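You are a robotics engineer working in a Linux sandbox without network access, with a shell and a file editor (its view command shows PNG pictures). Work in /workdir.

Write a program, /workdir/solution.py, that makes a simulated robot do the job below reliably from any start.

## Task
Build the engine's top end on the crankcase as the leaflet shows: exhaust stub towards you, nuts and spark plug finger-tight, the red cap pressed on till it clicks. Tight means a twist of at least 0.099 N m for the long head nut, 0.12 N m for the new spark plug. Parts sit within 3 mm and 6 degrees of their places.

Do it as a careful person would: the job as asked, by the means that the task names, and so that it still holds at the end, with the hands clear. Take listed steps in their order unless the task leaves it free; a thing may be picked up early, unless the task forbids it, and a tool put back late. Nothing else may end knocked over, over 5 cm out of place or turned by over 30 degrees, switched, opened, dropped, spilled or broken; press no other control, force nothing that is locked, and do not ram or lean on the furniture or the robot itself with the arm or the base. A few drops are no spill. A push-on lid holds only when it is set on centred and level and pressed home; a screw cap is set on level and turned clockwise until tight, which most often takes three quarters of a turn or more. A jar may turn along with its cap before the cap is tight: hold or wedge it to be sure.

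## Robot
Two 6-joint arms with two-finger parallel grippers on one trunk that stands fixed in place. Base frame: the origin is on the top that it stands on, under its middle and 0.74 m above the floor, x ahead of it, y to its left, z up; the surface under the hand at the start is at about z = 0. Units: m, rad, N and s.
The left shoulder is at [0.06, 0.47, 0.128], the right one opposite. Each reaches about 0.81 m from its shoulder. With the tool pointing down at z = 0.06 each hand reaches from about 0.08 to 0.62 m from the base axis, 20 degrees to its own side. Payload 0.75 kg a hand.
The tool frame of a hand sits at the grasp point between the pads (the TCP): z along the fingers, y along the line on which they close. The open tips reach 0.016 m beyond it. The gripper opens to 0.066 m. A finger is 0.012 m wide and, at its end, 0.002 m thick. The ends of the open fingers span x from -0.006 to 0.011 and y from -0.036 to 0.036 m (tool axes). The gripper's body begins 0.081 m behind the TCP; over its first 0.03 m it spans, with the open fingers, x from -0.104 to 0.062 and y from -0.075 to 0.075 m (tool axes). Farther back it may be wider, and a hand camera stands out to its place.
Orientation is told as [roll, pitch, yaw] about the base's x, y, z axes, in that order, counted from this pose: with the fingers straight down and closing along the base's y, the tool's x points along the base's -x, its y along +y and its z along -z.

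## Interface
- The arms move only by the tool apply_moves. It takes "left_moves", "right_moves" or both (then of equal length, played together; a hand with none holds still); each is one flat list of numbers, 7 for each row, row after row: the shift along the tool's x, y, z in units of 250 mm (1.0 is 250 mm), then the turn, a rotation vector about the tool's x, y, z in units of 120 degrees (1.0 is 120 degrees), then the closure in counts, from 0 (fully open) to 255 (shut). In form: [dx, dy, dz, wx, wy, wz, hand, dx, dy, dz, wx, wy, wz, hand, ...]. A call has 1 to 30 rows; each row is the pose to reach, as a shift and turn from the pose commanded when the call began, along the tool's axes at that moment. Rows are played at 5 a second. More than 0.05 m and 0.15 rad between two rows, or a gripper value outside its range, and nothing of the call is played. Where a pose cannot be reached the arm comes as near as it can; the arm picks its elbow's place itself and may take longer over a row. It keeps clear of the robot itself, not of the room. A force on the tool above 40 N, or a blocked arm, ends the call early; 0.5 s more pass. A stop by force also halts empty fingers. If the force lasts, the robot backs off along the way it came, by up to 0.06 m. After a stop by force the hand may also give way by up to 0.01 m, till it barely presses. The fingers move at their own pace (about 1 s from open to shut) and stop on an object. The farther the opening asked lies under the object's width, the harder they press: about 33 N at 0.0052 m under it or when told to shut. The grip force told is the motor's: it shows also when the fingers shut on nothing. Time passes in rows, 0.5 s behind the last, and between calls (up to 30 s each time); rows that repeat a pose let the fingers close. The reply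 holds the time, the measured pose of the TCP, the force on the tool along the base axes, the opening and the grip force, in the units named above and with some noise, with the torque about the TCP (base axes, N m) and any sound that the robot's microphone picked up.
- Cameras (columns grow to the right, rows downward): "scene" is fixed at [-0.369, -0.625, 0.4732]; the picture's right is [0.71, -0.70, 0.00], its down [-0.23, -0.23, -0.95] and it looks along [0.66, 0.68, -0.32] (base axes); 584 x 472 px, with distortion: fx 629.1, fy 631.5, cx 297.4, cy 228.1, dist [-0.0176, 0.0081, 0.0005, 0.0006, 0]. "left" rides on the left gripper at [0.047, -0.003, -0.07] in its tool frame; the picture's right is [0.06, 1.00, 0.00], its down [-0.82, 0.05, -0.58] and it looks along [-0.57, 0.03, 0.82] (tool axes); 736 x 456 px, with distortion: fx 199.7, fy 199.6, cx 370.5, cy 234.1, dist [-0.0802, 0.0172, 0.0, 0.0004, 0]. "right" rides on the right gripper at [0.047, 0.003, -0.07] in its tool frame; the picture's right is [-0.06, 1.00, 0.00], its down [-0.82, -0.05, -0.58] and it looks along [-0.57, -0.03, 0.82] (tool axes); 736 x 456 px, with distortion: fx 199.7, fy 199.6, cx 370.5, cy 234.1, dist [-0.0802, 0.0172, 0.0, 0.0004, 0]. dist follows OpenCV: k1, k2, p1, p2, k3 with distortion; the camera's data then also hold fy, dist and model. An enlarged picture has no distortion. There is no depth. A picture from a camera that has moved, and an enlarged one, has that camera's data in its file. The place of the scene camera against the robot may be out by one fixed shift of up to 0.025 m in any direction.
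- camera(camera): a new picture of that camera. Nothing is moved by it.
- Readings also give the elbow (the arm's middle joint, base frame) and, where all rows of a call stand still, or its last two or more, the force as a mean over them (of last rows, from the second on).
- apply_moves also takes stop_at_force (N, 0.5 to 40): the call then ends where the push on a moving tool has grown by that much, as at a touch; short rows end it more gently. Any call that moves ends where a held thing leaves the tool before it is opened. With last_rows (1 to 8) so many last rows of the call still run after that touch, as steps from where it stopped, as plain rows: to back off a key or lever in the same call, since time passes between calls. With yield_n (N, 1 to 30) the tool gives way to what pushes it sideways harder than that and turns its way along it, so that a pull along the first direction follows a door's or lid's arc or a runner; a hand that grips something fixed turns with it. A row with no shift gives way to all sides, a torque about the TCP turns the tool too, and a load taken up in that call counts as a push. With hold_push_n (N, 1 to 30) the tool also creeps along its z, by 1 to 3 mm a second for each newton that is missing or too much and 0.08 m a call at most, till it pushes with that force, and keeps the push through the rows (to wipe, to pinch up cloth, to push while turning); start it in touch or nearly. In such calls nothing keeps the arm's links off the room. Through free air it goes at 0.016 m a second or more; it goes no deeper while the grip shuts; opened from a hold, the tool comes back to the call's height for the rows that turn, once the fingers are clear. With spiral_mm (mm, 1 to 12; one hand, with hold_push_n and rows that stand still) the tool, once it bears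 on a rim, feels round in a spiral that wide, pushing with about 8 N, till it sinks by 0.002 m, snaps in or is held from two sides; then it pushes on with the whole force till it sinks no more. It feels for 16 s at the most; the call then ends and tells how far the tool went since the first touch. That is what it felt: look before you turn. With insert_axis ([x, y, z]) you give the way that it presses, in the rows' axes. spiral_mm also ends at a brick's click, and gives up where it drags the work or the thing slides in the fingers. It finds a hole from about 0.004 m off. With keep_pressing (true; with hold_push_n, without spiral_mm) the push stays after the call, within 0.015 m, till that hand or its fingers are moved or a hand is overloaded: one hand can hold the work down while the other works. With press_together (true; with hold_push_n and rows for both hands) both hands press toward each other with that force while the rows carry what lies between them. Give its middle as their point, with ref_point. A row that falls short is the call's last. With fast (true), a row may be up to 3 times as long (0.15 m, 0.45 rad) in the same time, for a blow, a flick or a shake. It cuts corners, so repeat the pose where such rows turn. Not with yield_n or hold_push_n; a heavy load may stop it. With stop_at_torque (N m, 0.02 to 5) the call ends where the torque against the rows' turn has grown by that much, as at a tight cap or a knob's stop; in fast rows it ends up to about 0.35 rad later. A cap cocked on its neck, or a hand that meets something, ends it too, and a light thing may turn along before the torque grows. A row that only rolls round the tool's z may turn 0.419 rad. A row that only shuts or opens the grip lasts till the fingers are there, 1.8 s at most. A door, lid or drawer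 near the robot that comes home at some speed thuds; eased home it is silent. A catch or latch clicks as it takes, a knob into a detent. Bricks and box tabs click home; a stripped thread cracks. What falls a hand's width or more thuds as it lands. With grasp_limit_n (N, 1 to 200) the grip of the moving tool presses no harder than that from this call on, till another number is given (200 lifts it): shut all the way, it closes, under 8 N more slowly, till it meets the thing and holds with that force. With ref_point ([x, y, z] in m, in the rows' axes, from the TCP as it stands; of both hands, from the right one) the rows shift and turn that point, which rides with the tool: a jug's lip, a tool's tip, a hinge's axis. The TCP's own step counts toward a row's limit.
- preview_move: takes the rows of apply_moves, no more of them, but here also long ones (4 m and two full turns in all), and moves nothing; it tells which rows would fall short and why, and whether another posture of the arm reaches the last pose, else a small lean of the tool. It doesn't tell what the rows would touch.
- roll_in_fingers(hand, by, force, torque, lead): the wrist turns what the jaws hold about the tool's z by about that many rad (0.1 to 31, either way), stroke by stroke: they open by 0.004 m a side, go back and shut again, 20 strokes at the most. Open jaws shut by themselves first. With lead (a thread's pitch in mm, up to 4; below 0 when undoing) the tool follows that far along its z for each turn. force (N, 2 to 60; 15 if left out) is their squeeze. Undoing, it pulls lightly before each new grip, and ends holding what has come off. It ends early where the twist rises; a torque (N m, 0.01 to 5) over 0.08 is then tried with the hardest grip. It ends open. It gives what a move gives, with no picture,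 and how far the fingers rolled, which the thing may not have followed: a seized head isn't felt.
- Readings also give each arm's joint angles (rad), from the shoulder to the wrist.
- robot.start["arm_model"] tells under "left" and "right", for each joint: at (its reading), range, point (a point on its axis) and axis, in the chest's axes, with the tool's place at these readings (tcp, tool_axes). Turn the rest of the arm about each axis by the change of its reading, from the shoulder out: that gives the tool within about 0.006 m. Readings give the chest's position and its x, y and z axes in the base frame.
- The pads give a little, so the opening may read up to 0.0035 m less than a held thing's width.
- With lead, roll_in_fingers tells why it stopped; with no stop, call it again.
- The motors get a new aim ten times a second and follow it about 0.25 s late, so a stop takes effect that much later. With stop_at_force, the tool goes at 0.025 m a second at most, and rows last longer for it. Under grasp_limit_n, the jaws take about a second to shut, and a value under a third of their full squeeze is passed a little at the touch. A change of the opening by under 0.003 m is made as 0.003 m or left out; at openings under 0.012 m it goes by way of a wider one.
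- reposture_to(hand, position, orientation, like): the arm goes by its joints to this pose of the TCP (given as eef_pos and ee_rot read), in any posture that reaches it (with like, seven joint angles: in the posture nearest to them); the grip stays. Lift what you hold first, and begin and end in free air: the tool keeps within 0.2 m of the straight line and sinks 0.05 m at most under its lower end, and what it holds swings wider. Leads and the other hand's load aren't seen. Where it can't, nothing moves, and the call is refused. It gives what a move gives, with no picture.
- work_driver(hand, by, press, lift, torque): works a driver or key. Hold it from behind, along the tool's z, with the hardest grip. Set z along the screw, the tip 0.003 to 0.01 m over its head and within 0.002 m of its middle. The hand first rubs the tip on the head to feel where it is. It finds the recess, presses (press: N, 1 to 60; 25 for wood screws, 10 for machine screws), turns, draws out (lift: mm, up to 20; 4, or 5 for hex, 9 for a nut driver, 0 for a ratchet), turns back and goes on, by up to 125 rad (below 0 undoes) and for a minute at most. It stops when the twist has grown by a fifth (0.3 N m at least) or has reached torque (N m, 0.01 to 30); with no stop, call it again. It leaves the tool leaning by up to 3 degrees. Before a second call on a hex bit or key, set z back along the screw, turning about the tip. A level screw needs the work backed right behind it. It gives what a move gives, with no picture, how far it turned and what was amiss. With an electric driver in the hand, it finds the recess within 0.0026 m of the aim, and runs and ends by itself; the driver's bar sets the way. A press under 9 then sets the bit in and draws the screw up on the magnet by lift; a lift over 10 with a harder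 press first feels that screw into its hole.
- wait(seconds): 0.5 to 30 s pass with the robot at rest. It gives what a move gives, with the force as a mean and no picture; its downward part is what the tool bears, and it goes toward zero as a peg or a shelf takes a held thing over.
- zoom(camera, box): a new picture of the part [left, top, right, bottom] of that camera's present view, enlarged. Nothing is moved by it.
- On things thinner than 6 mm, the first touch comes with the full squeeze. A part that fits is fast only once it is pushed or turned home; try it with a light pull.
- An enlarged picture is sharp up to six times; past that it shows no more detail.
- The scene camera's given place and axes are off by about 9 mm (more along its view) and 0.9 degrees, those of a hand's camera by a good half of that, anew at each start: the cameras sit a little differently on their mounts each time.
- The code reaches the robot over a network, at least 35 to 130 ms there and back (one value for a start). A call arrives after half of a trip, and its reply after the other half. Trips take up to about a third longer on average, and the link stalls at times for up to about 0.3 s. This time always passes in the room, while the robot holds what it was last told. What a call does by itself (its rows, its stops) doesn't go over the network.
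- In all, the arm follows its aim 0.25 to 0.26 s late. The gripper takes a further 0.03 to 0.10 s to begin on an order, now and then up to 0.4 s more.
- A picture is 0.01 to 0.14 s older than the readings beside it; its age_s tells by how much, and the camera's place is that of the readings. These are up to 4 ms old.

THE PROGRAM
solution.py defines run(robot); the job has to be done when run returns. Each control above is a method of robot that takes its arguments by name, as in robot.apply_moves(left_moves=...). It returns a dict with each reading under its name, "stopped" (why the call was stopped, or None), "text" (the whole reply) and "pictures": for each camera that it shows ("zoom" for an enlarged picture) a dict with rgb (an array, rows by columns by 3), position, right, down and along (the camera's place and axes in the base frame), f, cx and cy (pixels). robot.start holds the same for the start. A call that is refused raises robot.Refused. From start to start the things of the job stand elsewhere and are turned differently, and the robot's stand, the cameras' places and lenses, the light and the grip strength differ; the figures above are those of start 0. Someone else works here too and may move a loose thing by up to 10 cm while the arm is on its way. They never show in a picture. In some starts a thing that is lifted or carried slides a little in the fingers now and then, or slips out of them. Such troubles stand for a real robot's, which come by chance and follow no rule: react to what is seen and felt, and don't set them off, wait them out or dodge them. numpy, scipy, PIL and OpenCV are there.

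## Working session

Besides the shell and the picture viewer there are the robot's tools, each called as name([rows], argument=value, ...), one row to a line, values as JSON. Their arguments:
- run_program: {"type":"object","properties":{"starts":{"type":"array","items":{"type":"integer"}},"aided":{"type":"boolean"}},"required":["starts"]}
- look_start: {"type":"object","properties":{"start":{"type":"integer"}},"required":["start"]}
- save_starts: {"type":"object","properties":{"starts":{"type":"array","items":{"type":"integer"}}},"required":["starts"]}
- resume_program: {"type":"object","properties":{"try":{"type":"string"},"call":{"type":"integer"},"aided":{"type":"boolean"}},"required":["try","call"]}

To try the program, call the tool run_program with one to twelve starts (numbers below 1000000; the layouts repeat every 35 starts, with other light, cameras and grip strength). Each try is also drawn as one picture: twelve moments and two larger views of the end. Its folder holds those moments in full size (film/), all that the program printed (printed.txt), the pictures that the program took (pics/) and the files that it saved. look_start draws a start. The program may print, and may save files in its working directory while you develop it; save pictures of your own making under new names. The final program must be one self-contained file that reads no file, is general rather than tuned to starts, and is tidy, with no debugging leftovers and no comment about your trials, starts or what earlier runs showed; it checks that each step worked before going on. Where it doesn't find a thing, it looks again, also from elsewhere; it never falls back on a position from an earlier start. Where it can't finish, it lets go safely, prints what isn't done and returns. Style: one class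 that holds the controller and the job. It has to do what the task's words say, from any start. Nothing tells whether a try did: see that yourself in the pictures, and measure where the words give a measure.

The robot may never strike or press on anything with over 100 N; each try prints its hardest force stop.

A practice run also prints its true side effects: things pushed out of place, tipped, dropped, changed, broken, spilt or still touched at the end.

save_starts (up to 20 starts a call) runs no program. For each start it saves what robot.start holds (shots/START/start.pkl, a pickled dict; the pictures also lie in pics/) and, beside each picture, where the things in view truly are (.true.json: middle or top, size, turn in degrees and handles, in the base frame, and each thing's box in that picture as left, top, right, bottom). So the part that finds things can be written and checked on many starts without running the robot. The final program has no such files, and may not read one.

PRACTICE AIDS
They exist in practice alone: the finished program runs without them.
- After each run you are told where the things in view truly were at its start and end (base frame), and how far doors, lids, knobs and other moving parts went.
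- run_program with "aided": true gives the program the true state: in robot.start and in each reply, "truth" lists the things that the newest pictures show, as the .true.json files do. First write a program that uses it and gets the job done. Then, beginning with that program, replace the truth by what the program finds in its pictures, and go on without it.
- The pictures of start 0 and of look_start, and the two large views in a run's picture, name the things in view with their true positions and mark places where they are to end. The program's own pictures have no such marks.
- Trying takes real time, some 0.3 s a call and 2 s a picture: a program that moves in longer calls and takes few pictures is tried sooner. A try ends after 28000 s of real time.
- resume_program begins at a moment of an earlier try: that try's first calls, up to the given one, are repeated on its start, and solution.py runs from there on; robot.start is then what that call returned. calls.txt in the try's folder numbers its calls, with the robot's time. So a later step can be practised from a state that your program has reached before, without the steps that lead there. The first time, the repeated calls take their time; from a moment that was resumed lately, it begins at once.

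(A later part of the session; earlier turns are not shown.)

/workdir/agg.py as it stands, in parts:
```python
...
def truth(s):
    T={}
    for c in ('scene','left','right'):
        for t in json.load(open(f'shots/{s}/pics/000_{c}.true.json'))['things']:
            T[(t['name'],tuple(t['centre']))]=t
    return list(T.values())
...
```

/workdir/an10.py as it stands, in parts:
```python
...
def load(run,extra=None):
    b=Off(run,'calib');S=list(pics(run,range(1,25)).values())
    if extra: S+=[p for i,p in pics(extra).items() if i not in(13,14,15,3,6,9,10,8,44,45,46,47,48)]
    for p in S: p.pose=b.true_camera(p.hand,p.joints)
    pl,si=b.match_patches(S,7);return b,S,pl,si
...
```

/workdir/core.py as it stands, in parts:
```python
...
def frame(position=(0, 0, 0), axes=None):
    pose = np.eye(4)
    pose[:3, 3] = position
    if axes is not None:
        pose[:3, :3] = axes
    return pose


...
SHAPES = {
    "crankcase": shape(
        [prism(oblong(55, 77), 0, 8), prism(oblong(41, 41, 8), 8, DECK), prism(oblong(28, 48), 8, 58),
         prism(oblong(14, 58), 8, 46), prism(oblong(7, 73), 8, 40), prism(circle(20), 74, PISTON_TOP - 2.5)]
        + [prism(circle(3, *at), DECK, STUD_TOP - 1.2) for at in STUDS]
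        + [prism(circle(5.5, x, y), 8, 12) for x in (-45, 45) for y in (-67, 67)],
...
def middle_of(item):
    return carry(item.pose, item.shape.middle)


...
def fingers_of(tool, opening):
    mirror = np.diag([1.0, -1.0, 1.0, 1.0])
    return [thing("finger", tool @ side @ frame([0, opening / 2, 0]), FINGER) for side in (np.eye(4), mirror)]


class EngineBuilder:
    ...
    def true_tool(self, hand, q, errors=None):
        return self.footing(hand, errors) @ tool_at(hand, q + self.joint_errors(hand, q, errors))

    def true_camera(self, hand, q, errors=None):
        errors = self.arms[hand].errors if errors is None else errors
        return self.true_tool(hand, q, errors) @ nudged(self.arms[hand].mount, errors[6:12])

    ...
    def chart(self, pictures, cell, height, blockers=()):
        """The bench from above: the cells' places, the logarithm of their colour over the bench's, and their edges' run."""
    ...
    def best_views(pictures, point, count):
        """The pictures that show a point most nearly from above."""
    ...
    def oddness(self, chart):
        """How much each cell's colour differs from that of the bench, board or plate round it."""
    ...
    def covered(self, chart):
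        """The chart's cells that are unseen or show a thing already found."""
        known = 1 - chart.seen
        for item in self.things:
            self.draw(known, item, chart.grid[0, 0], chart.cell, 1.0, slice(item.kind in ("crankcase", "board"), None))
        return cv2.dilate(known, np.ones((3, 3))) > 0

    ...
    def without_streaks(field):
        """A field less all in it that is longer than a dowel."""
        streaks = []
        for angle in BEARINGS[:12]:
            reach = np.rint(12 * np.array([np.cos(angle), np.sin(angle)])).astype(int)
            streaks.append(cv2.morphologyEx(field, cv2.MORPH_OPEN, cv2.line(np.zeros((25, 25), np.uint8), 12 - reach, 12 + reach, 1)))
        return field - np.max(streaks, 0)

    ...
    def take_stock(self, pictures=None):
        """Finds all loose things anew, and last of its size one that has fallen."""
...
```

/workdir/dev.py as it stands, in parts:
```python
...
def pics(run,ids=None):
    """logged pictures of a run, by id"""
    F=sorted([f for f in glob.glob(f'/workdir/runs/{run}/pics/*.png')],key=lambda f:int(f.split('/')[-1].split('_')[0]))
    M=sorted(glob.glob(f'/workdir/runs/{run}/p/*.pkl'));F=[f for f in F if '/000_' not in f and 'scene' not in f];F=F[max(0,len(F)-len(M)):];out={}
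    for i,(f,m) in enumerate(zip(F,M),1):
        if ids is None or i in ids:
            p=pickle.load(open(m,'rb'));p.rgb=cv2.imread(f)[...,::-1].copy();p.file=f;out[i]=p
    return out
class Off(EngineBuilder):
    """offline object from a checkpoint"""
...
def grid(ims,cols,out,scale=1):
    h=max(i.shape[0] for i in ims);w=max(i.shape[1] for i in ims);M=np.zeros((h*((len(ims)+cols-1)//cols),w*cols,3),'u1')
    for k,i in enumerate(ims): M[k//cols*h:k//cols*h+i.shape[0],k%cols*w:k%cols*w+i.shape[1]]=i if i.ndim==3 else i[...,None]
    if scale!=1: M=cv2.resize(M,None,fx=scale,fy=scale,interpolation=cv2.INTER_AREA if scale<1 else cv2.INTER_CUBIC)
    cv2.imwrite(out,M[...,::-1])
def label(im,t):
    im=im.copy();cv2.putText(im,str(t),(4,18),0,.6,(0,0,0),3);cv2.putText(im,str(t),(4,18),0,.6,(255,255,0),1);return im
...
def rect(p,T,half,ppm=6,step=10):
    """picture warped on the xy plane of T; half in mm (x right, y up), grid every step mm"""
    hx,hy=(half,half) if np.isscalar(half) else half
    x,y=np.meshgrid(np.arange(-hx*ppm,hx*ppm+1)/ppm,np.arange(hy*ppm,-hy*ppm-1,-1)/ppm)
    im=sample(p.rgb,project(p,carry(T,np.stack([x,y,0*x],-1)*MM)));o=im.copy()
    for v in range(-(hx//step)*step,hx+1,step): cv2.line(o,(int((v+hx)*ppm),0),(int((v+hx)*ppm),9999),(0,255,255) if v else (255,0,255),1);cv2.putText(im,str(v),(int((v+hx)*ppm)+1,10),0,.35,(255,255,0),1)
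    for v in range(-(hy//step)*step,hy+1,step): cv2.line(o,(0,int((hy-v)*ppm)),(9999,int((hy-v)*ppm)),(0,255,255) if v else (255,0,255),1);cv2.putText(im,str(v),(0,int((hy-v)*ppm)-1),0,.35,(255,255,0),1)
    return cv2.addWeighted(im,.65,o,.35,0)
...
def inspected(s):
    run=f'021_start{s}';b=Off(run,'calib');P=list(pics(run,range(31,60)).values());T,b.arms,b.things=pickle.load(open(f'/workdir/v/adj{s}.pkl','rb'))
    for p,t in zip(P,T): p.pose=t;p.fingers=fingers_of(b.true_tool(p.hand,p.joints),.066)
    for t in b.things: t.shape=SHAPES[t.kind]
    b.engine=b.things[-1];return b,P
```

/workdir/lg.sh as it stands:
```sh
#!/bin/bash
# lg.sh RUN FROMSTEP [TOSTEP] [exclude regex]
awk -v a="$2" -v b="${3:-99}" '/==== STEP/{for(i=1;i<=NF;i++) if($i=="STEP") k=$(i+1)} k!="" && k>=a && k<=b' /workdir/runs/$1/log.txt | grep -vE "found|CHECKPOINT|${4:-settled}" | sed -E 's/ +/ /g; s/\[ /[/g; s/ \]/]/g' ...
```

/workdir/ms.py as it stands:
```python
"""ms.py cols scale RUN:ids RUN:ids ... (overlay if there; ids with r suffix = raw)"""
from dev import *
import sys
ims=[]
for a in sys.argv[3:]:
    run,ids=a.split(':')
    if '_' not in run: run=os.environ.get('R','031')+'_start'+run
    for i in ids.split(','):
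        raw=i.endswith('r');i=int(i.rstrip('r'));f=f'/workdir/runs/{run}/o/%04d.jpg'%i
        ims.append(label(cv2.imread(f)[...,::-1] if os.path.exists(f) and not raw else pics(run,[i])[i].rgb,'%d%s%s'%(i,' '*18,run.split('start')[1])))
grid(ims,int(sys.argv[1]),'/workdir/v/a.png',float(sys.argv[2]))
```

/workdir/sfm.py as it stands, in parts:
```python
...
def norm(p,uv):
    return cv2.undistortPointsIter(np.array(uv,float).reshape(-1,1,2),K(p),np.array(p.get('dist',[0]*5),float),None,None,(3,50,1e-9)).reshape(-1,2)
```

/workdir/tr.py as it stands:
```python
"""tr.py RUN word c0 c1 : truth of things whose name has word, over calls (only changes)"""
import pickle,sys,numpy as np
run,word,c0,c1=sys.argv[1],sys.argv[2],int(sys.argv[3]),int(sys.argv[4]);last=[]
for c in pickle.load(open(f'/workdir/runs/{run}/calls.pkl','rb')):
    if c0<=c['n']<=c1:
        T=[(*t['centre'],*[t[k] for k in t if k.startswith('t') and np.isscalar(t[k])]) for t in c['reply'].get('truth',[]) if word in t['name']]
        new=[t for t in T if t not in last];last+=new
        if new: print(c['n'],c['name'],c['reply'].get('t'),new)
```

```bash
cd /workdir; W=150 ./lg.sh 031_start31 4 5 "settled|studs|warmth|stub|pressed|lowered|gasket|barrel|head |TRY" | awk '/plan/{p=$0;next}{if(p)print p;p="";print}' | cut -c1-140 | head -75
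```

```text
[271 p87] ==== STEP 4 dowel
[275 p88] examine dowel [0.71, 0.71, 0.24, 0.22, 0.2, 0.21, 0.23, 0.25] True [0.4648 -0.3454 0.0069]
[275 p88] plan dowel right 2.14 216 [0.18 0.41 1.74 0.29 1.03 -1.81] [1.18 0.36 1.29 -0.05 1.22 0.15]
[278 p89] look dowel [0.78] [-1.9 2. -0.1 0. 0. 0.]
[280 p90] look dowel [0.01] [0.1 -0.2 -0.1 0. 0. 0.]
[280 p90] TROUBLE the dowel is no longer where it was
[288 p91] examine dowel [0.08, 0.07, 0.08, 0.06, 0.07, 0.02, 0.07, 0.03] False [0.1619 0.5567 0.005]
[288 p91] TROUBLE no arm gets at the dowel
[296 p92] examine dowel [0.01, 0.01, 0.02, 0.01, 0.01, 0.01, 0.01, 0.02] False [0.4665 -0.3419 0.005]
[334 p110] board 0.81 0.55 [0.3544 -0.23 -0.0008]
[336 p111] examine dowel [0.7, 0.7, 0.25, 0.25, 0.23, 0.27, 0.25, 0.24] True [0.3928 -0.347 0.0067]
[336 p111] plan dowel right 2.25 216 [0.21 0.22 2.04 0.32 0.91 -1.82] [1.18 0.36 1.29 -0.05 1.22 0.15]
[340 p112] look dowel [0.8] [-0.8 0.1 -0.2 0. 0. 0.]
[342 p113] look dowel [0.77] [-0.3 0.1 -0.2 0. 0. 0.]
[345 p114] look dowel [0.75] [0.1 0.7 0.3 0. 0. 0.]
[346 p114] closed 0.0086 [-0.5 -0. 0.6 -2.6 -0.9 -1.3]
[349 p115] look dowel [0.73, 0.78, 0.87, 0.15] [0.6 1.8 -2.1 -26.1 16.1 -0.2]
[354 p117] look dowel [0.87, 0.68, 0.77, 0.22] [-0. 0.1 -0. -0.2 2.5 -0.]
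[371 p119] look dowel [0.88, 0.67, 0.75, 0.23] [0.1 0.1 0.1 1.1 -0.8 -0.]
[381 p119] press home dowel left 2.8 -1.0
[400 p121] look dowel [0.72, 0.58] [0. -0. -2.3 -1. -1. -0.]
[400 p121] over seat dowel True -1.3
[409 p122] look dowel [0.75, 0.51] [0. -0.4 -2.6 0.8 -1. 0.]
[409 p122] over seat dowel True -1.6
[421 p123] look dowel [0.74, 0.6] [0. 0. -1.2 -1.2 -1.2 -0.]
[421 p123] over seat dowel True -0.2
[422 p123] ==== STEP 5 dowel
[426 p124] examine dowel [0.17, 0.16, 0.19, 0.08, 0.13, 0.3, 0.17, 0.1] False [0.3313 -0.3103 0.0141]
[426 p124] plan dowel right 2.13 264 [1.38 0.66 1.3 0.05 0.92 -0.21] [1.01 0.28 1.42 -0. 1.18 -0.03]
[429 p125] look dowel [0.42] [-1. -0.7 -0. 8. 0.2 15.4]
[431 p126] look dowel [0.35] [0. -0.4 -0. 12.7 0.5 -6.7]
[433 p127] look dowel [0.33] [0.3 -0.4 -0. 13.8 0.5 -3.4]
[434 p127] closed 0.0 [-0.3 0.9 -0.4 -5.7 20.2 2.4]
[435 p127] TROUBLE the fingers missed the dowel
[442 p128] examine dowel [0.27, 0.12, 0.19, 0.2, 0.07, 0.18, 0.11, 0.12] False [0.33 -0.3116 0.014]
[481 p146] board 0.82 0.54 [0.3541 -0.2301 -0.0019]
[519 p164] board 0.81 0.44 [0.3543 -0.2307 -0.001]
[557 p182] board 0.8 0.52 [0.3545 -0.2302 -0.0011]
[560 p183] examine dowel [0.11, 0.11, 0.14, 0.09, 0.06, 0.04, 0.08, 0.06] False [-0.059 0.4072 0.005]
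[562 p184] examine dowel [0.01, 0.01, 0.12, 0.05, 0.07, 0.21, 0.07, 0.03] False [-0.0556 0.4341 0.005]
[603 p202] board 0.79 0.41 [0.3542 -0.2312 0.0003]
[605 p203] examine dowel [0.27, 0.26, 0.25, 0.29, 0.37, 0.24, 0.1, 0.14] False [0.3252 -0.2114 0.014]
[605 p203] plan dowel left 5.08 216 [-1.04 0.31 1.9 0.29 0.94 -1.74] [-1.11 0.69 0.74 -0.01 1.43 -0.05]
[608 p204] look dowel [0.26] [-4.7 4.2 0. -0.8 0.4 95.5]
[610 p205] look dowel [0.3] [0.1 0.3 0.1 -0.6 0.3 31.5]
[613 p206] look dowel [0.36] [-0.5 -0.3 0.1 -0.7 0.3 2.2]
[614 p206] closed 0.0138 [0.6 0.5 0.8 -3.8 -0.5 -4.4]
[615 p206] TROUBLE the fingers missed the dowel
[622 p207] examine dowel [0.21, 0.24, 0.22, 0.3, 0.31, 0.3, 0.31, 0.27] False [0.3204 -0.2064 0.014]
[622 p207] plan dowel right 2.13 264 [1.38 0.66 1.3 0.05 0.92 -0.21] [1.01 0.28 1.42 -0. 1.18 -0.03]
[626 p208] look dowel [0.28] [-1.1 -0.2 -0.1 -0.1 -0.7 -110.4]
[628 p209] look dowel [0.26] [0.4 -0.1 -0. -0. 0.4 -8.5]
[631 p210] look dowel [0.33] [-0.4 -0.1 -0.1 -0. 1.4 -3.9]
[632 p210] closed 0.0139 [0.3 0. -0.3 -3.6 -4.6 4.8]
[633 p210] TROUBLE the fingers missed the dowel
[640 p211] examine dowel [0.38, 0.31, 0.38, 0.28, 0.27, 0.28, 0.33, 0.34] False [0.3193 -0.208 0.0138]
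[640 p211] plan dowel right 2.13 264 [1.38 0.66 1.3 0.05 0.92 -0.21] [1.01 0.28 1.42 -0. 1.18 -0.03]
[643 p212] look dowel [0.35] [1.1 4.9 -0. -0.3 0.4 -70.5]
[645 p213] look dowel [0.3] [-0.3 -2.4 0. 0. -1.2 -4.8]
[650 p214] look dowel [0.33] [-0. -0.2 -0. 0. -0.7 3.9]
[651 p214] closed 0.0145 [0.1 -0.1 0.1 7.8 -0.4 -2.9]
[652 p214] TROUBLE the fingers missed the dowel
[659 p215] examine dowel [0.36, 0.29, 0.36, 0.21, 0.25, 0.32, 0.31, 0.37] False [0.3203 -0.2065 0.014]
[659 p215] plan dowel right 2.13 264 [1.38 0.66 1.3 0.05 0.92 -0.21] [1.01 0.28 1.42 -0. 1.18 -0.03]
[662 p216] look dowel [0.27] [-1. -1.2 -0. -0.4 -1. 83.1]
[664 p217] look dowel [0.34] [0.1 -0.7 0.1 -0.2 -0.6 4.9]
[667 p218] look dowel [0.36] [-0.2 -0. 0. 0.1 0.4 2.7]
[668 p218] closed 0.0138 [0.5 0.3 -0.1 1.9 0.8 5.8]
[669 p218] TROUBLE the fingers missed the dowel
[676 p219] examine dowel [0.38, 0.24, 0.4, 0.36, 0.3, 0.3, 0.27, 0.33] False [0.3195 -0.2068 0.014]
[676 p219] plan dowel right 2.71 240 [1.43 0.88 0.89 0.03 1.11 -0.14] [1.01 0.28 1.42 -0. 1.18 -0.03]
[679 p220] look dowel [0.41] [0. -2.9 -0. 0.9 2.2 84.7]
[681 p221] look dowel [0.48] [-0.4 1.6 0. -0.3 -1. 5.8]
[684 p222] look dowel [0.55] [0.2 0.3 -0.1 -0.2 -0.6 -4.]
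[685 p222] closed 0.0138 [0.1 -0. -0.3 -0.1 1.4 3.2]
```

```bash
cd /workdir; grep -E "^(907|1237) " runs/031_start13/calls_full.txt | cut -c1-420; python tr.py 031_start31 dowel 0 730 | grep -v ", 0.[012][0-9]*, [0-9]*)\]$" | cut -c1-200 | head; python - <<'EOF'
import pickle
C=pickle.load(open('/workdir/runs/031_start31/calls.pkl','rb'));seen=[]
for c in C:
    for t in c['reply'].get('truth',[]):
        if t['centre'][2]<.03 and -.45<t['centre'][1]<0.1 and any(w in t['name'] for w in('dowel','nut','board','washer')):
            k=(t['name'],*[round(v,2) for v in t['centre'][:2]])
            if k not in seen: seen.append(k);print(c['n'],t['name'][-8:],t['centre'],t['tilt'],end=' | ')
EOF
python ms.py 3 .6 31:89,90,124,141r,203,219
```

```text
907 apply_moves {} 1321.4 ["right hand out of reach, approached as far as the arm can: row 18 (row 18: the arm would meet the robot's body; short by 0.005 m and 0.0 rad)"]
1237 apply_moves {} 1903.9 ["right hand out of reach, approached as far as the arm can: row 16 (row 16: the arm would meet the robot's body; short by 0.007 m and 0.0 rad)"]
1 ow dowel [0.241, -0.103, 0.015] 0 | 1 k washer [0.325, -0.167, 0.021] 0 | 1 ow dowel [0.14, -0.05, 0.007] 0 | 1 k washer [0.326, -0.211, 0.021] 0 | 1 ow dowel [0.466, -0.346, 0.007] 0 | 1 k washer [0.327, -0.255, 0.021] 0 | 1 ow dowel [0.473, -0.049, 0.007] 0 | 1 k washer [0.328, -0.299, 0.021] 0 | 1 head nut [0.201, -0.025, 0.007] 90 | 1 head nut [0.277, -0.237, 0.016] 90 | 1 head nut [0.409, -0.038, 0.007] 90 | 1 head nut [0.107, -0.269, 0.007] 90 | 88 eg board [0.356, -0.232, 0.012] 0 | 279 ow dowel [0.395, -0.348, 0.007] 0 | 614 k washer [0.323, -0.167, 0.021] 0 | 614 k washer [0.323, -0.211, 0.021] 1 | 614 eg board [0.355, -0.232, 0.012] 0 | 632 k washer [0.325, -0.253, 0.021] 0 |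 632 head nut [0.276, -0.235, 0.016] 90 | 651 k washer [0.323, -0.164, 0.021] 0 | 705 k washer [0.325, -0.163, 0.021] 0 | 705 k washer [0.327, -0.295, 0.021] 0 | 707 head nut [0.383, -0.113, 0.007] 90 | 709 k washer [0.086, -0.077, 0.021] 0 | 709 k washer [0.083, -0.126, 0.022] 89 | 709 k washer [0.086, -0.165, 0.021] 0 | 709 k washer [0.086, -0.209, 0.021] 0 | 709 eg board [0.115, -0.143, 0.012] 0 | 712 k washer [0.083, -0.125, 0.022] 90 | 712 k washer [0.087, -0.164, 0.021] 0 | 713 k washer [0.087, -0.075, 0.02] 0 | 728 ow dowel [0.226, -0.09, 0.005] 90 | 
```

View /workdir/v/a.png

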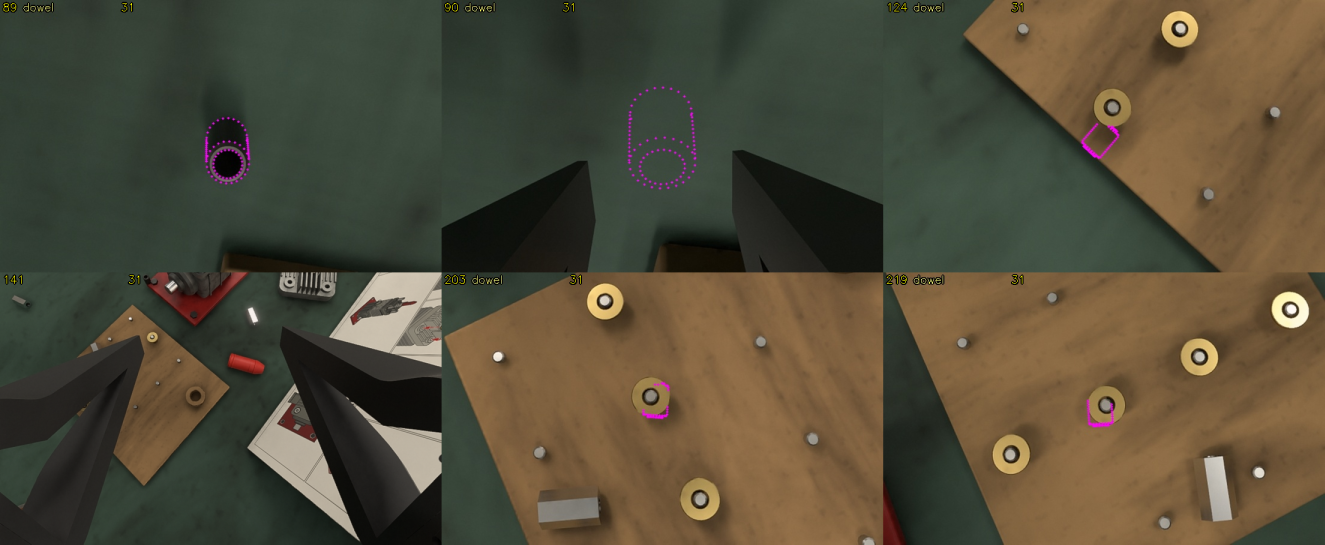

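```bash
cd /workdir; for s in 54 56 59; do echo == $s; grep -E "STEP|TROUBLE|DROPPED|TRUTH|closed|GOT|Error|line [0-9]+, in|examine|plan " runs/031_start$s/log.txt | sed -E "s/'size': \[[^]]*\], //; s/'(name|centre|yaw|foot_top_z)': //g; s/ +/ /g" | awk '/plan/{p=$0;next}{if(p)print p;p="";print}' | cut -c1-135 | head -42; done
```

```text
== 54
[103 p48] ==== STEP 0 flat
[106 p49] examine base gasket [0.87] True [0.1554 0.2939 0.0163]
[106 p49] plan base gasket left 2.45 304 [-1.19 -0.05 2.39 -0.04 1.09 -0.03] [-1.19 0.53 1.04 0.22 1.5 1.94]
[120 p52] closed 0.0158 [-0.1 0.6 0. 1.6 -2. -2.3]
[122 p53] GOT 0 0
[129 p54] ==== STEP 1 flat
[136 p55] examine base gasket [0.84] True [0.2787 0.1398 0.0008]
[136 p55] TROUBLE no arm gets at the base gasket
[142 p56] examine base gasket [0.85] True [0.2793 0.1392 0.0013]
[142 p56] plan base gasket left 6.85 296 [-1.03 0.37 1.79 -0.02 1. -0.5 ] [-1.1 0.64 0.81 -0.02 1.71 2.05]
[152 p59] closed 0.0158 [-1.1 -0.6 -0.9 -4.1 0.9 -0.8]
[154 p60] GOT 1 1
[162 p61] ==== STEP 2 board
[169 p62] examine base gasket [0.84] True [0.2798 0.1405 0.0005]
[169 p62] TROUBLE no arm gets at the base gasket
[175 p63] examine base gasket [0.84] True [0.2798 0.1399 0.0011]
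[175 p63] plan base gasket left 6.96 296 [-0.97 0.25 1.99 -0.02 0.93 1.66] [-1.1 0.64 0.81 -0.02 1.71 2.05]
[187 p66] closed 0.0158 [-0.6 0.2 -0.9 -1.8 -0.9 -3. ]
[189 p67] GOT 2 1
[192 p67] DROPPED board [ 0.2925 -0.1567 0.1945] thud
[194 p67] TRUTH [{'grey base gasket', [0.298, -0.158, 0.019], -41.0, 'tilt': 11, [0.009, 0.029]}, {'copper head gasket', [0.413, 0.319,
[194 p67] ==== STEP 3 side
[249 p91] examine base gasket [0.8] True [ 0.2972 -0.1603 0.0184]
[249 p91] plan base gasket right 1.54 292 [ 0.91 0.18 2.05 0.25 0.7 -0.11] [ 1.09 0.28 1.42 0.12 1.19 -0.51]
[262 p94] closed 0.0158 [ 1.3 -0.2 0.4 -2.3 -3.3 4.3]
[264 p95] GOT 3 0
[266 p95] TROUBLE the base gasket slipped out of the fingers
[268 p95] TRUTH [{'grey base gasket', [0.412, 0.004, 0.001], -154.0, 'tilt': 180, [0.0, 0.002]}, {'copper head gasket', [0.413, 0.319, 
[268 p95] ==== STEP 4 bench
[327 p119] examine base gasket [0.87] True [0.4111 0.0023 0.0009]
[327 p119] plan base gasket right 7.53 296 [ 0.89 0.96 0.72 -0.01 1.44 0.43] [ 1.05 0.41 1.2 -0.01 1.51 1.06]
[338 p122] closed 0.0158 [-0.5 0.1 -0.8 -0.8 1.4 0.9]
[340 p123] GOT 4 0
[342 p123] TROUBLE the base gasket slipped out of the fingers
[344 p123] TRUTH [{'grey base gasket', [0.21, -0.224, 0.015], -152.0, 'tilt': 169, [0.005, 0.024]}, {'copper head gasket', [0.413, 0.31
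[344 p123] ==== STEP 5 end
[400 p147] examine base gasket [0.79] True [ 0.2096 -0.2267 0.0142]
[400 p147] plan base gasket right 2.34 292 [ 1.09 0.01 2.28 -0.22 0.73 -0.81] [ 1.05 0.41 1.21 -0.01 1.5 1.06]
[412 p150] closed 0.0158 [-0. -0.1 -0.4 -2. 5.6 0.4]
[414 p151] GOT 5 0
 File "/workdir/drop.py", line 21, in experiment
 File "/workdir/core.py", line 1703, in put_back
== 56
[103 p48] ==== STEP 0 bench
[106 p49] examine barrel [0.62] True [0.3345 0.16 0.0353]
[106 p49] plan barrel left 0.38 83 [-0.92 0.26 1.76 0.01 1.12 -0.1 ] [-1.17 0.35 1.12 0.01 1.67 1.99]
[121 p52] closed 0.0202 [-0.5 -0. 1. -3.5 0.3 1.3]
[123 p53] GOT 0 0
[126 p53] DROPPED bench [0.298 0.2129 0.1233] thud
[128 p53] TRUTH [{'black cylinder barrel', [0.211, 0.268, 0.035], 51.0, 'tilt': 0, [0.0, 0.07]}]
[128 p53] ==== STEP 1 bench
[184 p77] examine barrel [0.59] True [0.2097 0.2669 0.0351]
[184 p77] plan barrel left 0.59 83 [-1.06 -0.2 2.35 0.01 1. -0.35] [-1.17 0.35 1.12 0.01 1.67 1.99]
[195 p80] closed 0.0204 [0.7 0.1 0.4 0.1 3.9 3.1]
[197 p81] GOT 1 0
[200 p81] DROPPED bench [0.2842 0.1881 0.126 ] thudthud
[202 p81] TRUTH [{'black cylinder barrel', [0.266, 0.212, 0.035], 3.0, 'tilt': 0, [0.0, 0.07]}]
[202 p81] ==== STEP 2 board
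[258 p105] examine barrel [0.61] True [0.2641 0.2105 0.0346]
[258 p105] plan barrel left 0.45 84 [-0.96 -0.03 2.16 0.01 1.01 0.59] [-1.17 0.35 1.12 0.01 1.67 1.99]
[270 p108] closed 0.0202 [-0.1 0. -0.5 2.2 3.5 2.1]
[272 p109] GOT 2 0
[272 p109] TROUBLE the left arm has no way up from a place
[274 p109] TRUTH [{'black cylinder barrel', [0.267, 0.213, 0.119], 3.0, 'tilt': 1, [0.083, 0.155]}]
[274 p109] ==== STEP 3 side
[289 p111] examine barrel [0.63] True [0.265 0.209 0.0347]
[289 p111] plan barrel left 0.45 84 [-0.96 -0.03 2.16 0.01 1.01 0.58] [-1.17 0.35 1.12 0.01 1.67 1.99]
[300 p114] closed 0.0204 [ 0.8 0.3 0.7 -3. -1.5 2. ]
[302 p115] GOT 3 0
[302 p115] TROUBLE the left arm has no way up from a place
[304 p115] TRUTH [{'black cylinder barrel', [0.268, 0.211, 0.117], 2.0, 'tilt': 1, [0.081, 0.154]}]
[304 p115] ==== STEP 4 engine
[318 p117] examine barrel [0.63] True [0.2644 0.21 0.0343]
[318 p117] plan barrel left 0.45 84 [-0.96 -0.03 2.16 0.01 1.01 0.58] [-1.17 0.35 1.12 0.01 1.67 1.99]
[327 p120] closed 0.0202 [-0.8 -0.3 0.2 4.1 -1.3 3.3]
[329 p121] GOT 4 0
[332 p121] DROPPED engine [0.2154 0.0343 0.1933] thudthud
[334 p121] TRUTH [{'black cylinder barrel', [0.201, 0.052, 0.132], -112.0, 'tilt': 30, [0.068, 0.196]}]
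[334 p121] ==== STEP 5 end
[442 p168] examine barrel [0.15] False [0.2103 0.0303 0.1586]
[494 p192] examine barrel [0.62] False [0.2873 0.0159 0.1532]
[494 p192] plan barrel left 0.39 83 [-0.74 0.2 1.85 0.01 1.09 -0.73] [-1.16 0.36 1.11 0.01 1.68 -1.14]
[500 p193] TROUBLE the left arm was stopped on its way
[507 p194] examine barrel [0.63] False [0.2847 0.016 0.1533]
[507 p194] plan barrel left 0.39 83 [-0.74 0.2 1.85 0.01 1.09 -0.73] [-1.16 0.36 1.11 0.01 1.68 -1.14]
== 59
[103 p48] ==== STEP 0 bench
[106 p49] examine head [0.64] True [0.124 0.0185 0.0168]
[106 p49] plan head right 1.09 24 [1.42 0.57 1.37 0.03 1.22 1.47] [ 1.07 0.51 0.97 0.03 1.68 -2.09]
[123 p52] closed 0.0317 [-0.3 -1.5 -0.6 15.1 0.8 0.6]
[125 p53] GOT 0 0
[128 p53] DROPPED bench [0.1231 0.0746 0.1203] thud
[130 p53] TRUTH [{'copper head gasket', [0.431, 0.244, 0.016], -75.0, 'tilt': 0, [0.015, 0.017]}, {'finned cylinder head', [0.133, 0.08
[130 p53] ==== STEP 1 bench
[187 p77] examine head [0.64] True [0.1335 0.0882 0.0172]
[187 p77] plan head right 1.04 28 [ 1.42 0.64 1.26 0.02 0.99 -0.01] [ 1.16 0.42 1.14 -0.21 1.5 1.15]
[198 p80] closed 0.0317 [-1.6 -0.4 -0.6 -0. -4.1 -1.8]
[200 p81] GOT 1 0
[203 p81] DROPPED bench [0.1247 0.095 0.1244] thudthud
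[205 p81] TRUTH [{'copper head gasket', [0.431, 0.244, 0.016], -75.0, 'tilt': 0, [0.015, 0.017]}, {'finned cylinder head', [0.118, 0.09
[205 p81] ==== STEP 2 board
[262 p105] examine head [0.66] True [0.1176 0.0983 0.0164]
[262 p105] plan head right 1.07 28 [ 1.45 0.67 1.21 0.03 1.01 -0.05] [ 1.16 0.42 1.14 -0.21 1.5 1.15]
[274 p108] closed 0.0317 [ 0.5 -0.5 -0.5 6.5 9. -0.6]
[276 p109] GOT 2 0
[279 p109] DROPPED board [ 0.2777 -0.1597 0.1785] thudthudthud
[281 p109] TRUTH [{'copper head gasket', [0.431, 0.244, 0.016], -75.0, 'tilt': 0, [0.015, 0.017]}, {'finned cylinder head', [0.25, -0.1
[281 p109] ==== STEP 3 side
[337 p133] examine head [0.29] False [ 0.2454 -0.1576 0.0339]
[337 p133] TROUBLE no arm gets at the head
[343 p134] examine head [0.3] False [ 0.2471 -0.1555 0.0346]
[343 p134] TROUBLE no arm gets at the head
[349 p135] examine head [0.32] False [ 0.2468 -0.1552 0.0349]
[349 p135] TROUBLE no arm gets at the head
[355 p136] examine head [0.32] False [ 0.2478 -0.1558 0.0353]
[355 p136] TROUBLE no arm gets at the head
```

```bash
cd /workdir; tail -5 runs/031_start54/log.txt | cut -c1-160; cat > an63.py <<'EOF'
import re,glob,collections,sys,pickle,numpy as np
R=collections.defaultdict(list)
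for d in sorted(glob.glob('runs/%s_start*'%sys.argv[1])):
    C={c['n']:c['reply'].get('truth',[]) for c in pickle.load(open(d+'/calls.pkl','rb'))};S=d.split('start')[1]
    for l in open(d+'/log.txt'):
        m=re.search(r'\[(\d+) p(\d+)\] examine ([a-z ]+) \[([-\d., ]+)\] (\w+) \[(.*)\]',l)
        if m:
            n,k=int(m.group(1)),m.group(3);p=np.array(m.group(6).split(),float);s=max(eval(m.group(4)+','))
            w={'head':'cylinder head','plug':'spark plug','nut':'head nut'}.get(k,k)
            T=[t for t in C[n] if w in t['name']];e=min([np.linalg.norm(p[:2]-t['centre'][:2]) for t in T]+[1])
            R[k,e<.011].append((round(s,2),S,m.group(2)))
for k in sorted(R): v=sorted(R[k],reverse=not k[1]);print(k,len(v),v[:7])
EOF
python an63.py 031; W=150 ./lg.sh 031_start43 3 3 "settled|studs|warmth|stub|lowered|TRY" | awk '/plan/{p=$0;next}{if(p)print p;p="";print}' | head -32
```

```text
  File "/workdir/core.py", line 1600, in check_hold
    raise Trouble(f"the {self.arms[hand].held.kind} slipped out of the fingers")
core.Trouble: the base gasket slipped out of the fingers

[417 p151] done
('barrel', np.False_) 9 [(0.63, '56', '194'), (0.62, '56', '192'), (0.39, '56', '196'), (0.23, '56', '198'), (0.15, '56', '222'), (0.15, '56', '168'), (0.05, '56', '246')]
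('barrel', np.True_) 19 [(0.57, '31', '79'), (0.59, '56', '77'), (0.59, '77', '92'), (0.61, '43', '135'), (0.61, '56', '105'), (0.62, '15', '80'), (0.62, '34', '83')]
('base gasket', np.True_) 19 [(0.79, '54', '147'), (0.8, '54', '91'), (0.8, '77', '73'), (0.83, '32', '73'), (0.84, '15', '71'), (0.84, '30', '99'), (0.84, '54', '55')]
('cap', False) 9 [(0.9, '30', '318'), (0.85, '77', '385'), (0.85, '34', '309'), (0.84, '15', '297'), (0.82, '15', '302'), (0.76, '32', '313'), (0.7, '43', '351')]
('dowel', np.False_) 20 [(0.4, '31', '219'), (0.38, '31', '211'), (0.37, '31', '215'), (0.37, '31', '203'), (0.34, '31', '223'), (0.31, '31', '207'), (0.3, '31', '124')]
('dowel', np.True_) 39 [(0.47, '34', '59'), (0.5, '43', '155'), (0.51, '43', '144'), (0.54, '43', '59'), (0.55, '77', '101'), (0.56, '43', '49'), (0.57, '34', '116')]
('head', np.False_) 1 [(0.24, '77', '157')]
('head', np.True_) 16 [(0.29, '59', '133'), (0.3, '59', '134'), (0.32, '59', '135'), (0.32, '59', '136'), (0.54, '77', '130'), (0.59, '32', '144'), (0.6, '43', '176')]
('head gasket', np.True_) 8 [(0.73, '77', '121'), (0.74, '32', '135'), (0.79, '15', '118'), (0.8, '13', '158'), (0.8, '43', '167'), (0.82, '30', '140'), (0.83, '28', '112')]
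('nut', False) 105 [(0.92, '34', '191'), (0.92, '28', '201'), (0.92, '13', '257'), (0.79, '13', '227'), (0.73, '77', '278'), (0.71, '77', '348'), (0.58, '77', '301')]
('nut', np.True_) 74 [(0.26, '32', '262'), (0.31, '15', '177'), (0.39, '77', '87'), (0.41, '34', '257'), (0.42, '32', '198'), (0.44, '77', '296'), (0.45, '32', '267')]
('plug', False) 11 [(0.62, '30', '303'), (0.52, '34', '285'), (0.52, '32', '298'), (0.51, '30', '298'), (0.5, '34', '78'), (0.49, '43', '78'), (0.49, '30', '293')]
('plug', np.True_) 5 [(0.51, '43', '331'), (0.54, '43', '82'), (0.57, '15', '278'), (0.57, '43', '336'), (0.58, '15', '283')]
('washer', np.True_) 32 [(0.18, '28', '150'), (0.19, '13', '176'), (0.25, '13', '186'), (0.6, '43', '195'), (0.62, '43', '205'), (0.63, '30', '158'), (0.63, '43', '185')]
[245 p77] ==== STEP 3 barrel
[245 p77] shut in? plug inf 3.1
[249 p78] examine plug [0.49, 0.2, 0.18, 0.48, 0.21, 0.48, 0.48] False [0.185 -0.0104 0.0142]
[249 p78] plan plug right 5.29 592 [1.47 0.7 1.25 -0.32 1.42 -0.94] [0.96 -0.12 2.5 0.24 0.95 0.77]
[252 p79] look plug [0.52] [-0.7 0.6 0.8 6.4 -29.7 0.1]
[254 p80] look plug [0.58] [-0.7 0.2 0.4 25.5 -16.6 6.6]
[258 p81] look plug [0.56] [0.1 0.3 0.3 43. -7.9 5.9]
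[259 p81] closed 0.0221 [0.5 -0.1 -0.8 42.2 -18.2 8.3]
[260 p81] TROUBLE the fingers missed the plug
[264 p81] shut in? washer 0.7 False
[264 p81] shut in? washer 0.7 False
[264 p81] shut in? nut 3.1 False
[264 p81] shut in? nut 2.8 False
[264 p81] shut in? plug inf 2.1
[267 p82] examine plug [0.54, 0.2, 0.19, 0.51, 0.16, 0.53, 0.51] False [0.1838 -0.0114 0.0157]
[267 p82] plan plug right 8.4 712 [1.47 0.68 1.28 -0.32 1.4 -0.97] [0.96 -0.12 2.5 0.24 0.95 0.77]
[272 p83] look plug [0.61] [-0.3 0.9 0.5 5. -31.4 -0.]
[274 p84] look plug [0.6] [0.6 0.4 -0.5 12.3 2.3 1.2]
[279 p85] look plug [0.62] [0.2 -0. -0.6 -1.7 -1.3 -2.5]
[280 p85] closed 0.0179 [-0. -0.8 0.9 8.6 -2.1 3.6]
[282 p85] stopped left stopped in row 1 (left hand): the held thing left the tool; the commanded pose is now the measured one
[283 p85] TROUBLE the plug slipped out of the fingers
[338 p108] board 0.82 0.66 [0.2943 -0.1765 -0.0001]
[338 p108] barrel 0.7 0.4 [0.3367 0.2267 0.0019]
[338 p108] head 0.46 0.61 [0.0571 0.1941 -0.0003]
[338 p108] head gasket 0.58 0.73 [0.3692 0.3591 0.0153]
[341 p109] examine barrel [0.62] True [0.3354 0.2119 0.0371]
[341 p109] plan barrel left 0.73 87 [-0.77 0.08 2.01 -0.05 1.06 0.93] [-1.14 0.35 1.38 -0.04 1.42 2.]
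[344 p110] look barrel [0.02] [-1.3 1.4 0.1 0. 0. 48.4]
[344 p110] TROUBLE the barrel is no longer where it was
[351 p111] examine barrel [0.03] True [0.3351 0.211 0.0371]
[400 p134] board 0.82 0.57 [0.2934 -0.1769 -0.0006]
```

```bash
cd /workdir; python ms.py 4 .5 32:262 15:177 77:87 34:257,59 28:150 43:155,78,81,82,85 59:133
```

```text
(no output)
```

View /workdir/v/a.png

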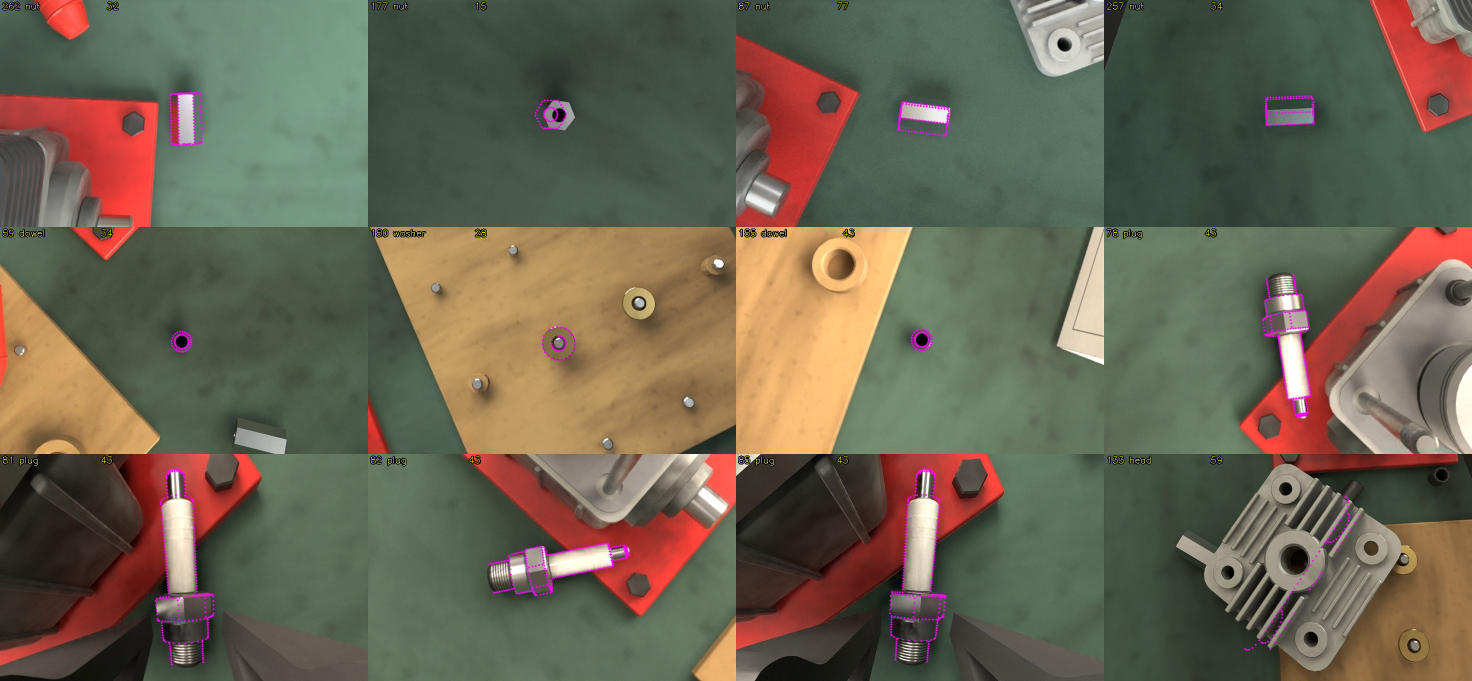

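```bash
cd /workdir; cat agg.py | head -20; cat > fin.py <<'EOF'
"""offline finder test: fin.py part(0|1) or fin.py L5 L7"""
from dev import *
import agg,sys
N={'dowel':'hollow dowel','nut':'long head nut','plug':'new spark plug','cap':'red plug cap','washer':'thick washer','barrel':'black cylinder barrel','head':'finned cylinder head','base gasket':'grey base gasket','head gasket':'copper head gasket'}
RUNS={}
for f in sorted(glob.glob('/workdir/runs/*/state_ready.pkl')):
    r=f.split('/')[-2];RUNS.setdefault(int(r.split('start')[1])%35,r)
for s in (1,2,4,5,8,12,14,22,23,26,29,33): RUNS.setdefault(s,f'021_start{s}')
def load(L,run=None):
    run=run or RUNS[L]
    if run.startswith('021'):
        b,P=inspected(L);b.things=[t for t in b.things if t.kind in('mast','arm base','leaflet','crankcase')]
        for t in b.things: t.fixed=True
    else:
        b=Off(run,'ready');P=list(pics(run,range(31,49)).values())
        for p in P: p.pose=b.true_camera(p.hand,p.joints);p.fingers=fingers_of(b.true_tool(p.hand,p.joints),.066)
        b.things=[t for t in b.things if t.fixed]
    for t in b.things:
        if t.kind in SHAPES: t.shape=SHAPES[t.kind]
    b.fallen=b.slipped=None;b.doubts=[];b.failed=[];b.spares=[];b.dice=np.random.default_rng(0);b.note=lambda *a:None
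    return b,P
def judge(b,L):
    T=agg.truth(L);miss=[];false=[]
    for k,n in N.items():
        F=[t for t in b.things if t.kind==k];S=[t for t in b.spares if t.kind==k];TT=[t['centre'] for t in T if t['name']==n]
        near=lambda t,c:np.linalg.norm(middle_of(t)[:2]-c[:2])<.018
        for c in TT:
            if not any(near(f,c) for f in F): miss.append((k,c,[(i,round(f.merit,2)) for i,f in enumerate(S) if near(f,c)]))
        false+=[(k,*middle_of(f)[:2].round(3),round(f.merit,2)) for f in F if not any(near(f,c) for c in TT)]
    return miss,false
if __name__=='__main__':
    for L in (sorted(RUNS)[int(sys.argv[1])::2] if sys.argv[1] in '01' else [int(a[1:]) for a in sys.argv[1:]]):
        b,P=load(L);t0=time.process_time();b.take_stock(P);miss,false=judge(b,L);pickle.dump(b.things,open(f'/workdir/v/world{L}.pkl','wb'))
        print(L,RUNS[L],round(time.process_time()-t0),*(['MISS',miss] if miss else []),*(['FALSE',false] if false else []),flush=True)
EOF
(python fin.py 0 > v/f0.txt 2>&1 &  python fin.py 1 > v/f1.txt 2>&1; wait); cat v/f0.txt v/f1.txt | sort -n | awk 'NF>3{print;next}{printf "%s(%s) ",$1,$3}'
```

```text
import json,pickle,numpy as np
def truth(s):
    T={}
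    for c in ('scene','left','right'):
        for t in json.load(open(f'shots/{s}/pics/000_{c}.true.json'))['things']:
            T[(t['name'],tuple(t['centre']))]=t
    return list(T.values())
if __name__=='__main__':
  import collections
  by=collections.defaultdict(list)
  for s in range(35):
    st=pickle.load(open(f'shots/{s}/start.pkl','rb'))
    T=truth(s)
    for t in T: by[t['name']].append((s,t))
    p=st['pictures']
    print(s,np.round(p['scene']['position'],2),round(p['scene']['f']),p['scene']['rgb'].shape[:2],round(p['left']['f']),round(p['right']['f']),p['left']['rgb'].shape[:2],np.round(st['left_eef_pos'],2),np.round(st['right_eef_pos'],2),np.round(st['arm_model']['left']['point'][1],2),np.round(st['chest position'],3),len(T))
  for k,v in by.items():
    c=np.array([t['centre'] for s,t in v])
    print(k,len(v),c.min(0),c.max(0),set(tuple(t['size']) for s,t in v),collections.Counter(t['tilt'] for s,t in v),collections.Counter(tuple(t['foot_top_z']) for s,t in v))
  print(st.keys(), p['left'].keys())
0 022_start0 16 FALSE [('dowel', 0.358, 0.036, 0.71), ('cap', 0.505, -0.287, 1.06)]
1 022_start1 16 FALSE [('plug', 0.2, 0.193, 0.78), ('cap', 0.427, -0.031, 1.0)]
2 021_start2 15 FALSE [('dowel', 0.467, -0.203, 0.83), ('cap', 0.367, -0.133, 0.94)]
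3 028_start38 15 FALSE [('plug', 0.394, -0.033, 0.82), ('cap', 0.505, -0.174, 1.17)]
4 021_start4 15 FALSE [('dowel', 0.538, -0.206, 0.79), ('dowel', 0.443, -0.097, 0.76)]
5 021_start5 14 FALSE [('plug', 0.492, 0.086, 1.01), ('cap', 0.108, -0.163, 1.09)]
6 028_start41 15 FALSE [('plug', 0.433, -0.119, 1.01), ('cap', 0.394, -0.028, 0.88)]
7 028_start42 15 FALSE [('plug', 0.361, 0.059, 0.82), ('cap', 0.124, -0.081, 1.12)]
8 031_start43 15 FALSE [('plug', 0.185, -0.01, 0.87), ('cap', 0.057, -0.226, 0.91)]
9 028_start44 14 MISS [('washer', [0.308, -0.162, 0.021], [(1, 0.61)])] FALSE [('dowel', 0.473, -0.12, 0.73), ('cap', 0.426, -0.22, 0.72), ('washer', 0.369, -0.439, 0.65)]
10 028_start45 15 FALSE [('plug', 0.184, -0.189, 1.04), ('cap', 0.216, -0.287, 1.06)]
11 028_start46 15 FALSE [('dowel', 0.109, -0.233, 0.81), ('dowel', 0.09, -0.139, 0.71)]
12 021_start12 16 FALSE [('dowel', 0.467, -0.3, 0.71), ('dowel', 0.002, -0.159, 0.71), ('dowel', 0.062, -0.157, 0.59)]
13 028_start48 15 FALSE [('plug', 0.454, -0.198, 0.95), ('cap', 0.168, -0.172, 1.04)]
14 022_start14 16 FALSE [('plug', 0.2, -0.302, 0.83), ('cap', 0.118, -0.01, 0.98)]
15 028_start50 15 MISS [('nut', [0.259, -0.27, 0.016], [])] FALSE [('nut', -0.058, 0.413, 0.71), ('plug', 0.393, -0.216, 0.98), ('cap', 0.37, -0.115, 1.21)]
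16 028_start51 15 FALSE [('plug', 0.132, 0.053, 0.93), ('cap', 0.253, -0.025, 0.94)]
17 028_start52 15 FALSE [('plug', 0.282, -0.333, 0.88), ('cap', 0.198, 0.016, 0.92)]
18 028_start53 16 FALSE [('plug', 0.384, 0.148, 0.94), ('cap', 0.409, 0.089, 1.05)]
19 030_start19 15 FALSE [('plug', 0.432, -0.188, 0.9), ('cap', 0.432, -0.048, 0.89)]
20 030_start20 15 FALSE [('plug', 0.189, 0.035, 0.9), ('cap', 0.151, -0.219, 1.13)]
21 030_start21 16 FALSE [('plug', 0.103, -0.163, 0.99), ('cap', 0.43, -0.225, 1.27)]
22 021_start22 15 FALSE [('plug', 0.36, -0.328, 0.91), ('cap', 0.115, -0.333, 1.07)]
23 021_start23 14 FALSE [('plug', 0.45, -0.07, 0.84), ('cap', 0.407, 0.026, 0.88)]
24 030_start24 15 MISS [('dowel', [0.234, -0.134, 0.005], [])] FALSE [('dowel', 0.463, 0.022, 0.54), ('plug', 0.481, -0.331, 0.94), ('cap', 0.386, -0.225, 1.17)]
25 030_start25 16 FALSE [('plug', 0.322, 0.045, 0.78), ('cap', 0.444, 0.019, 0.85)]
26 021_start26 15 MISS [('dowel', [0.222, 0.184, 0.005], [(0, 0.51), (1, 0.47)])] FALSE [('dowel', 0.341, -0.481, 0.78), ('plug', 0.405, 0.093, 0.84), ('cap', 0.091, 0.074, 1.15)]
27 030_start27 16 FALSE [('plug', 0.315, -0.286, 0.95), ('cap', 0.445, -0.225, 1.26)]
28 031_start28 16 FALSE [('dowel', 0.034, -0.173, 0.71), ('cap', 0.228, -0.07, 0.8)]
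29 021_start29 15 FALSE [('plug', 0.121, -0.163, 0.97), ('cap', 0.338, -0.279, 1.12)]
30 031_start30 14 FALSE [('plug', 0.168, -0.017, 0.89), ('cap', 0.139, -0.268, 1.0)]
31 031_start31 15 MISS [('dowel', [0.241, -0.103, 0.015], [])] FALSE [('dowel', 0.163, 0.549, 0.46), ('plug', 0.272, 0.084, 0.89), ('cap', 0.449, -0.102, 1.04)]
32 031_start32 15 FALSE [('plug', 0.307, -0.211, 0.77), ('cap', 0.142, 0.038, 1.2)]
33 021_start33 16 FALSE [('plug', 0.21, 0.135, 0.95), ('cap', 0.144, -0.128, 1.18)]
34 031_start34 14 FALSE [('plug', 0.369, 0.035, 0.96), ('cap', 0.33, -0.177, 1.16)]
```

```bash
cd /workdir; cat > an64.py <<'EOF'
from fin import *
rows=[]
for L,c in ((15,(.259,-.27)),(24,(.234,-.134)),(26,(.222,.184)),(31,(.241,-.103))):
    b,P=load(L);b.things=[t for t in pickle.load(open(f'v/world{L}.pkl','rb')) if t.kind not in RODS]
    ch=b.chart(P,MM,9*MM,[t for t in b.things if t.kind!='board']);odd=b.oddness(ch);cov=b.covered(ch)
    i,j=np.rint((np.array(c)-ch.grid[0,0,:2])/MM).astype(int);s=np.s_[i-40:i+41,j-40:j+41]
    big=lambda a:cv2.resize(np.uint8(np.clip(a,0,255)),(243,243),interpolation=cv2.INTER_NEAREST)
    col=big(np.exp(ch.colours[s])*[50,80,65]*ch.seen[s][...,None]);o=big(128+odd[s]*150);o[big(cov[s]*255)>0]//=2
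    f=big(np.dstack([b.without_streaks(np.maximum(-odd.mean(-1),0))[s]/.55*255]*3))
    V=b.best_views(P,np.array([*c,.01]),2);R=[cv2.resize(rect(p,frame([*c,.009]),40,3,100).transpose(1,0,2)[:,::-1].copy(),(243,243)) for p in V]
    rows+=[label(col,L),o,f]+(R+[R[0]*0])[:2]
grid(rows,5,'v/a.png')
EOF
python an64.py
```

```text
(no output)
```

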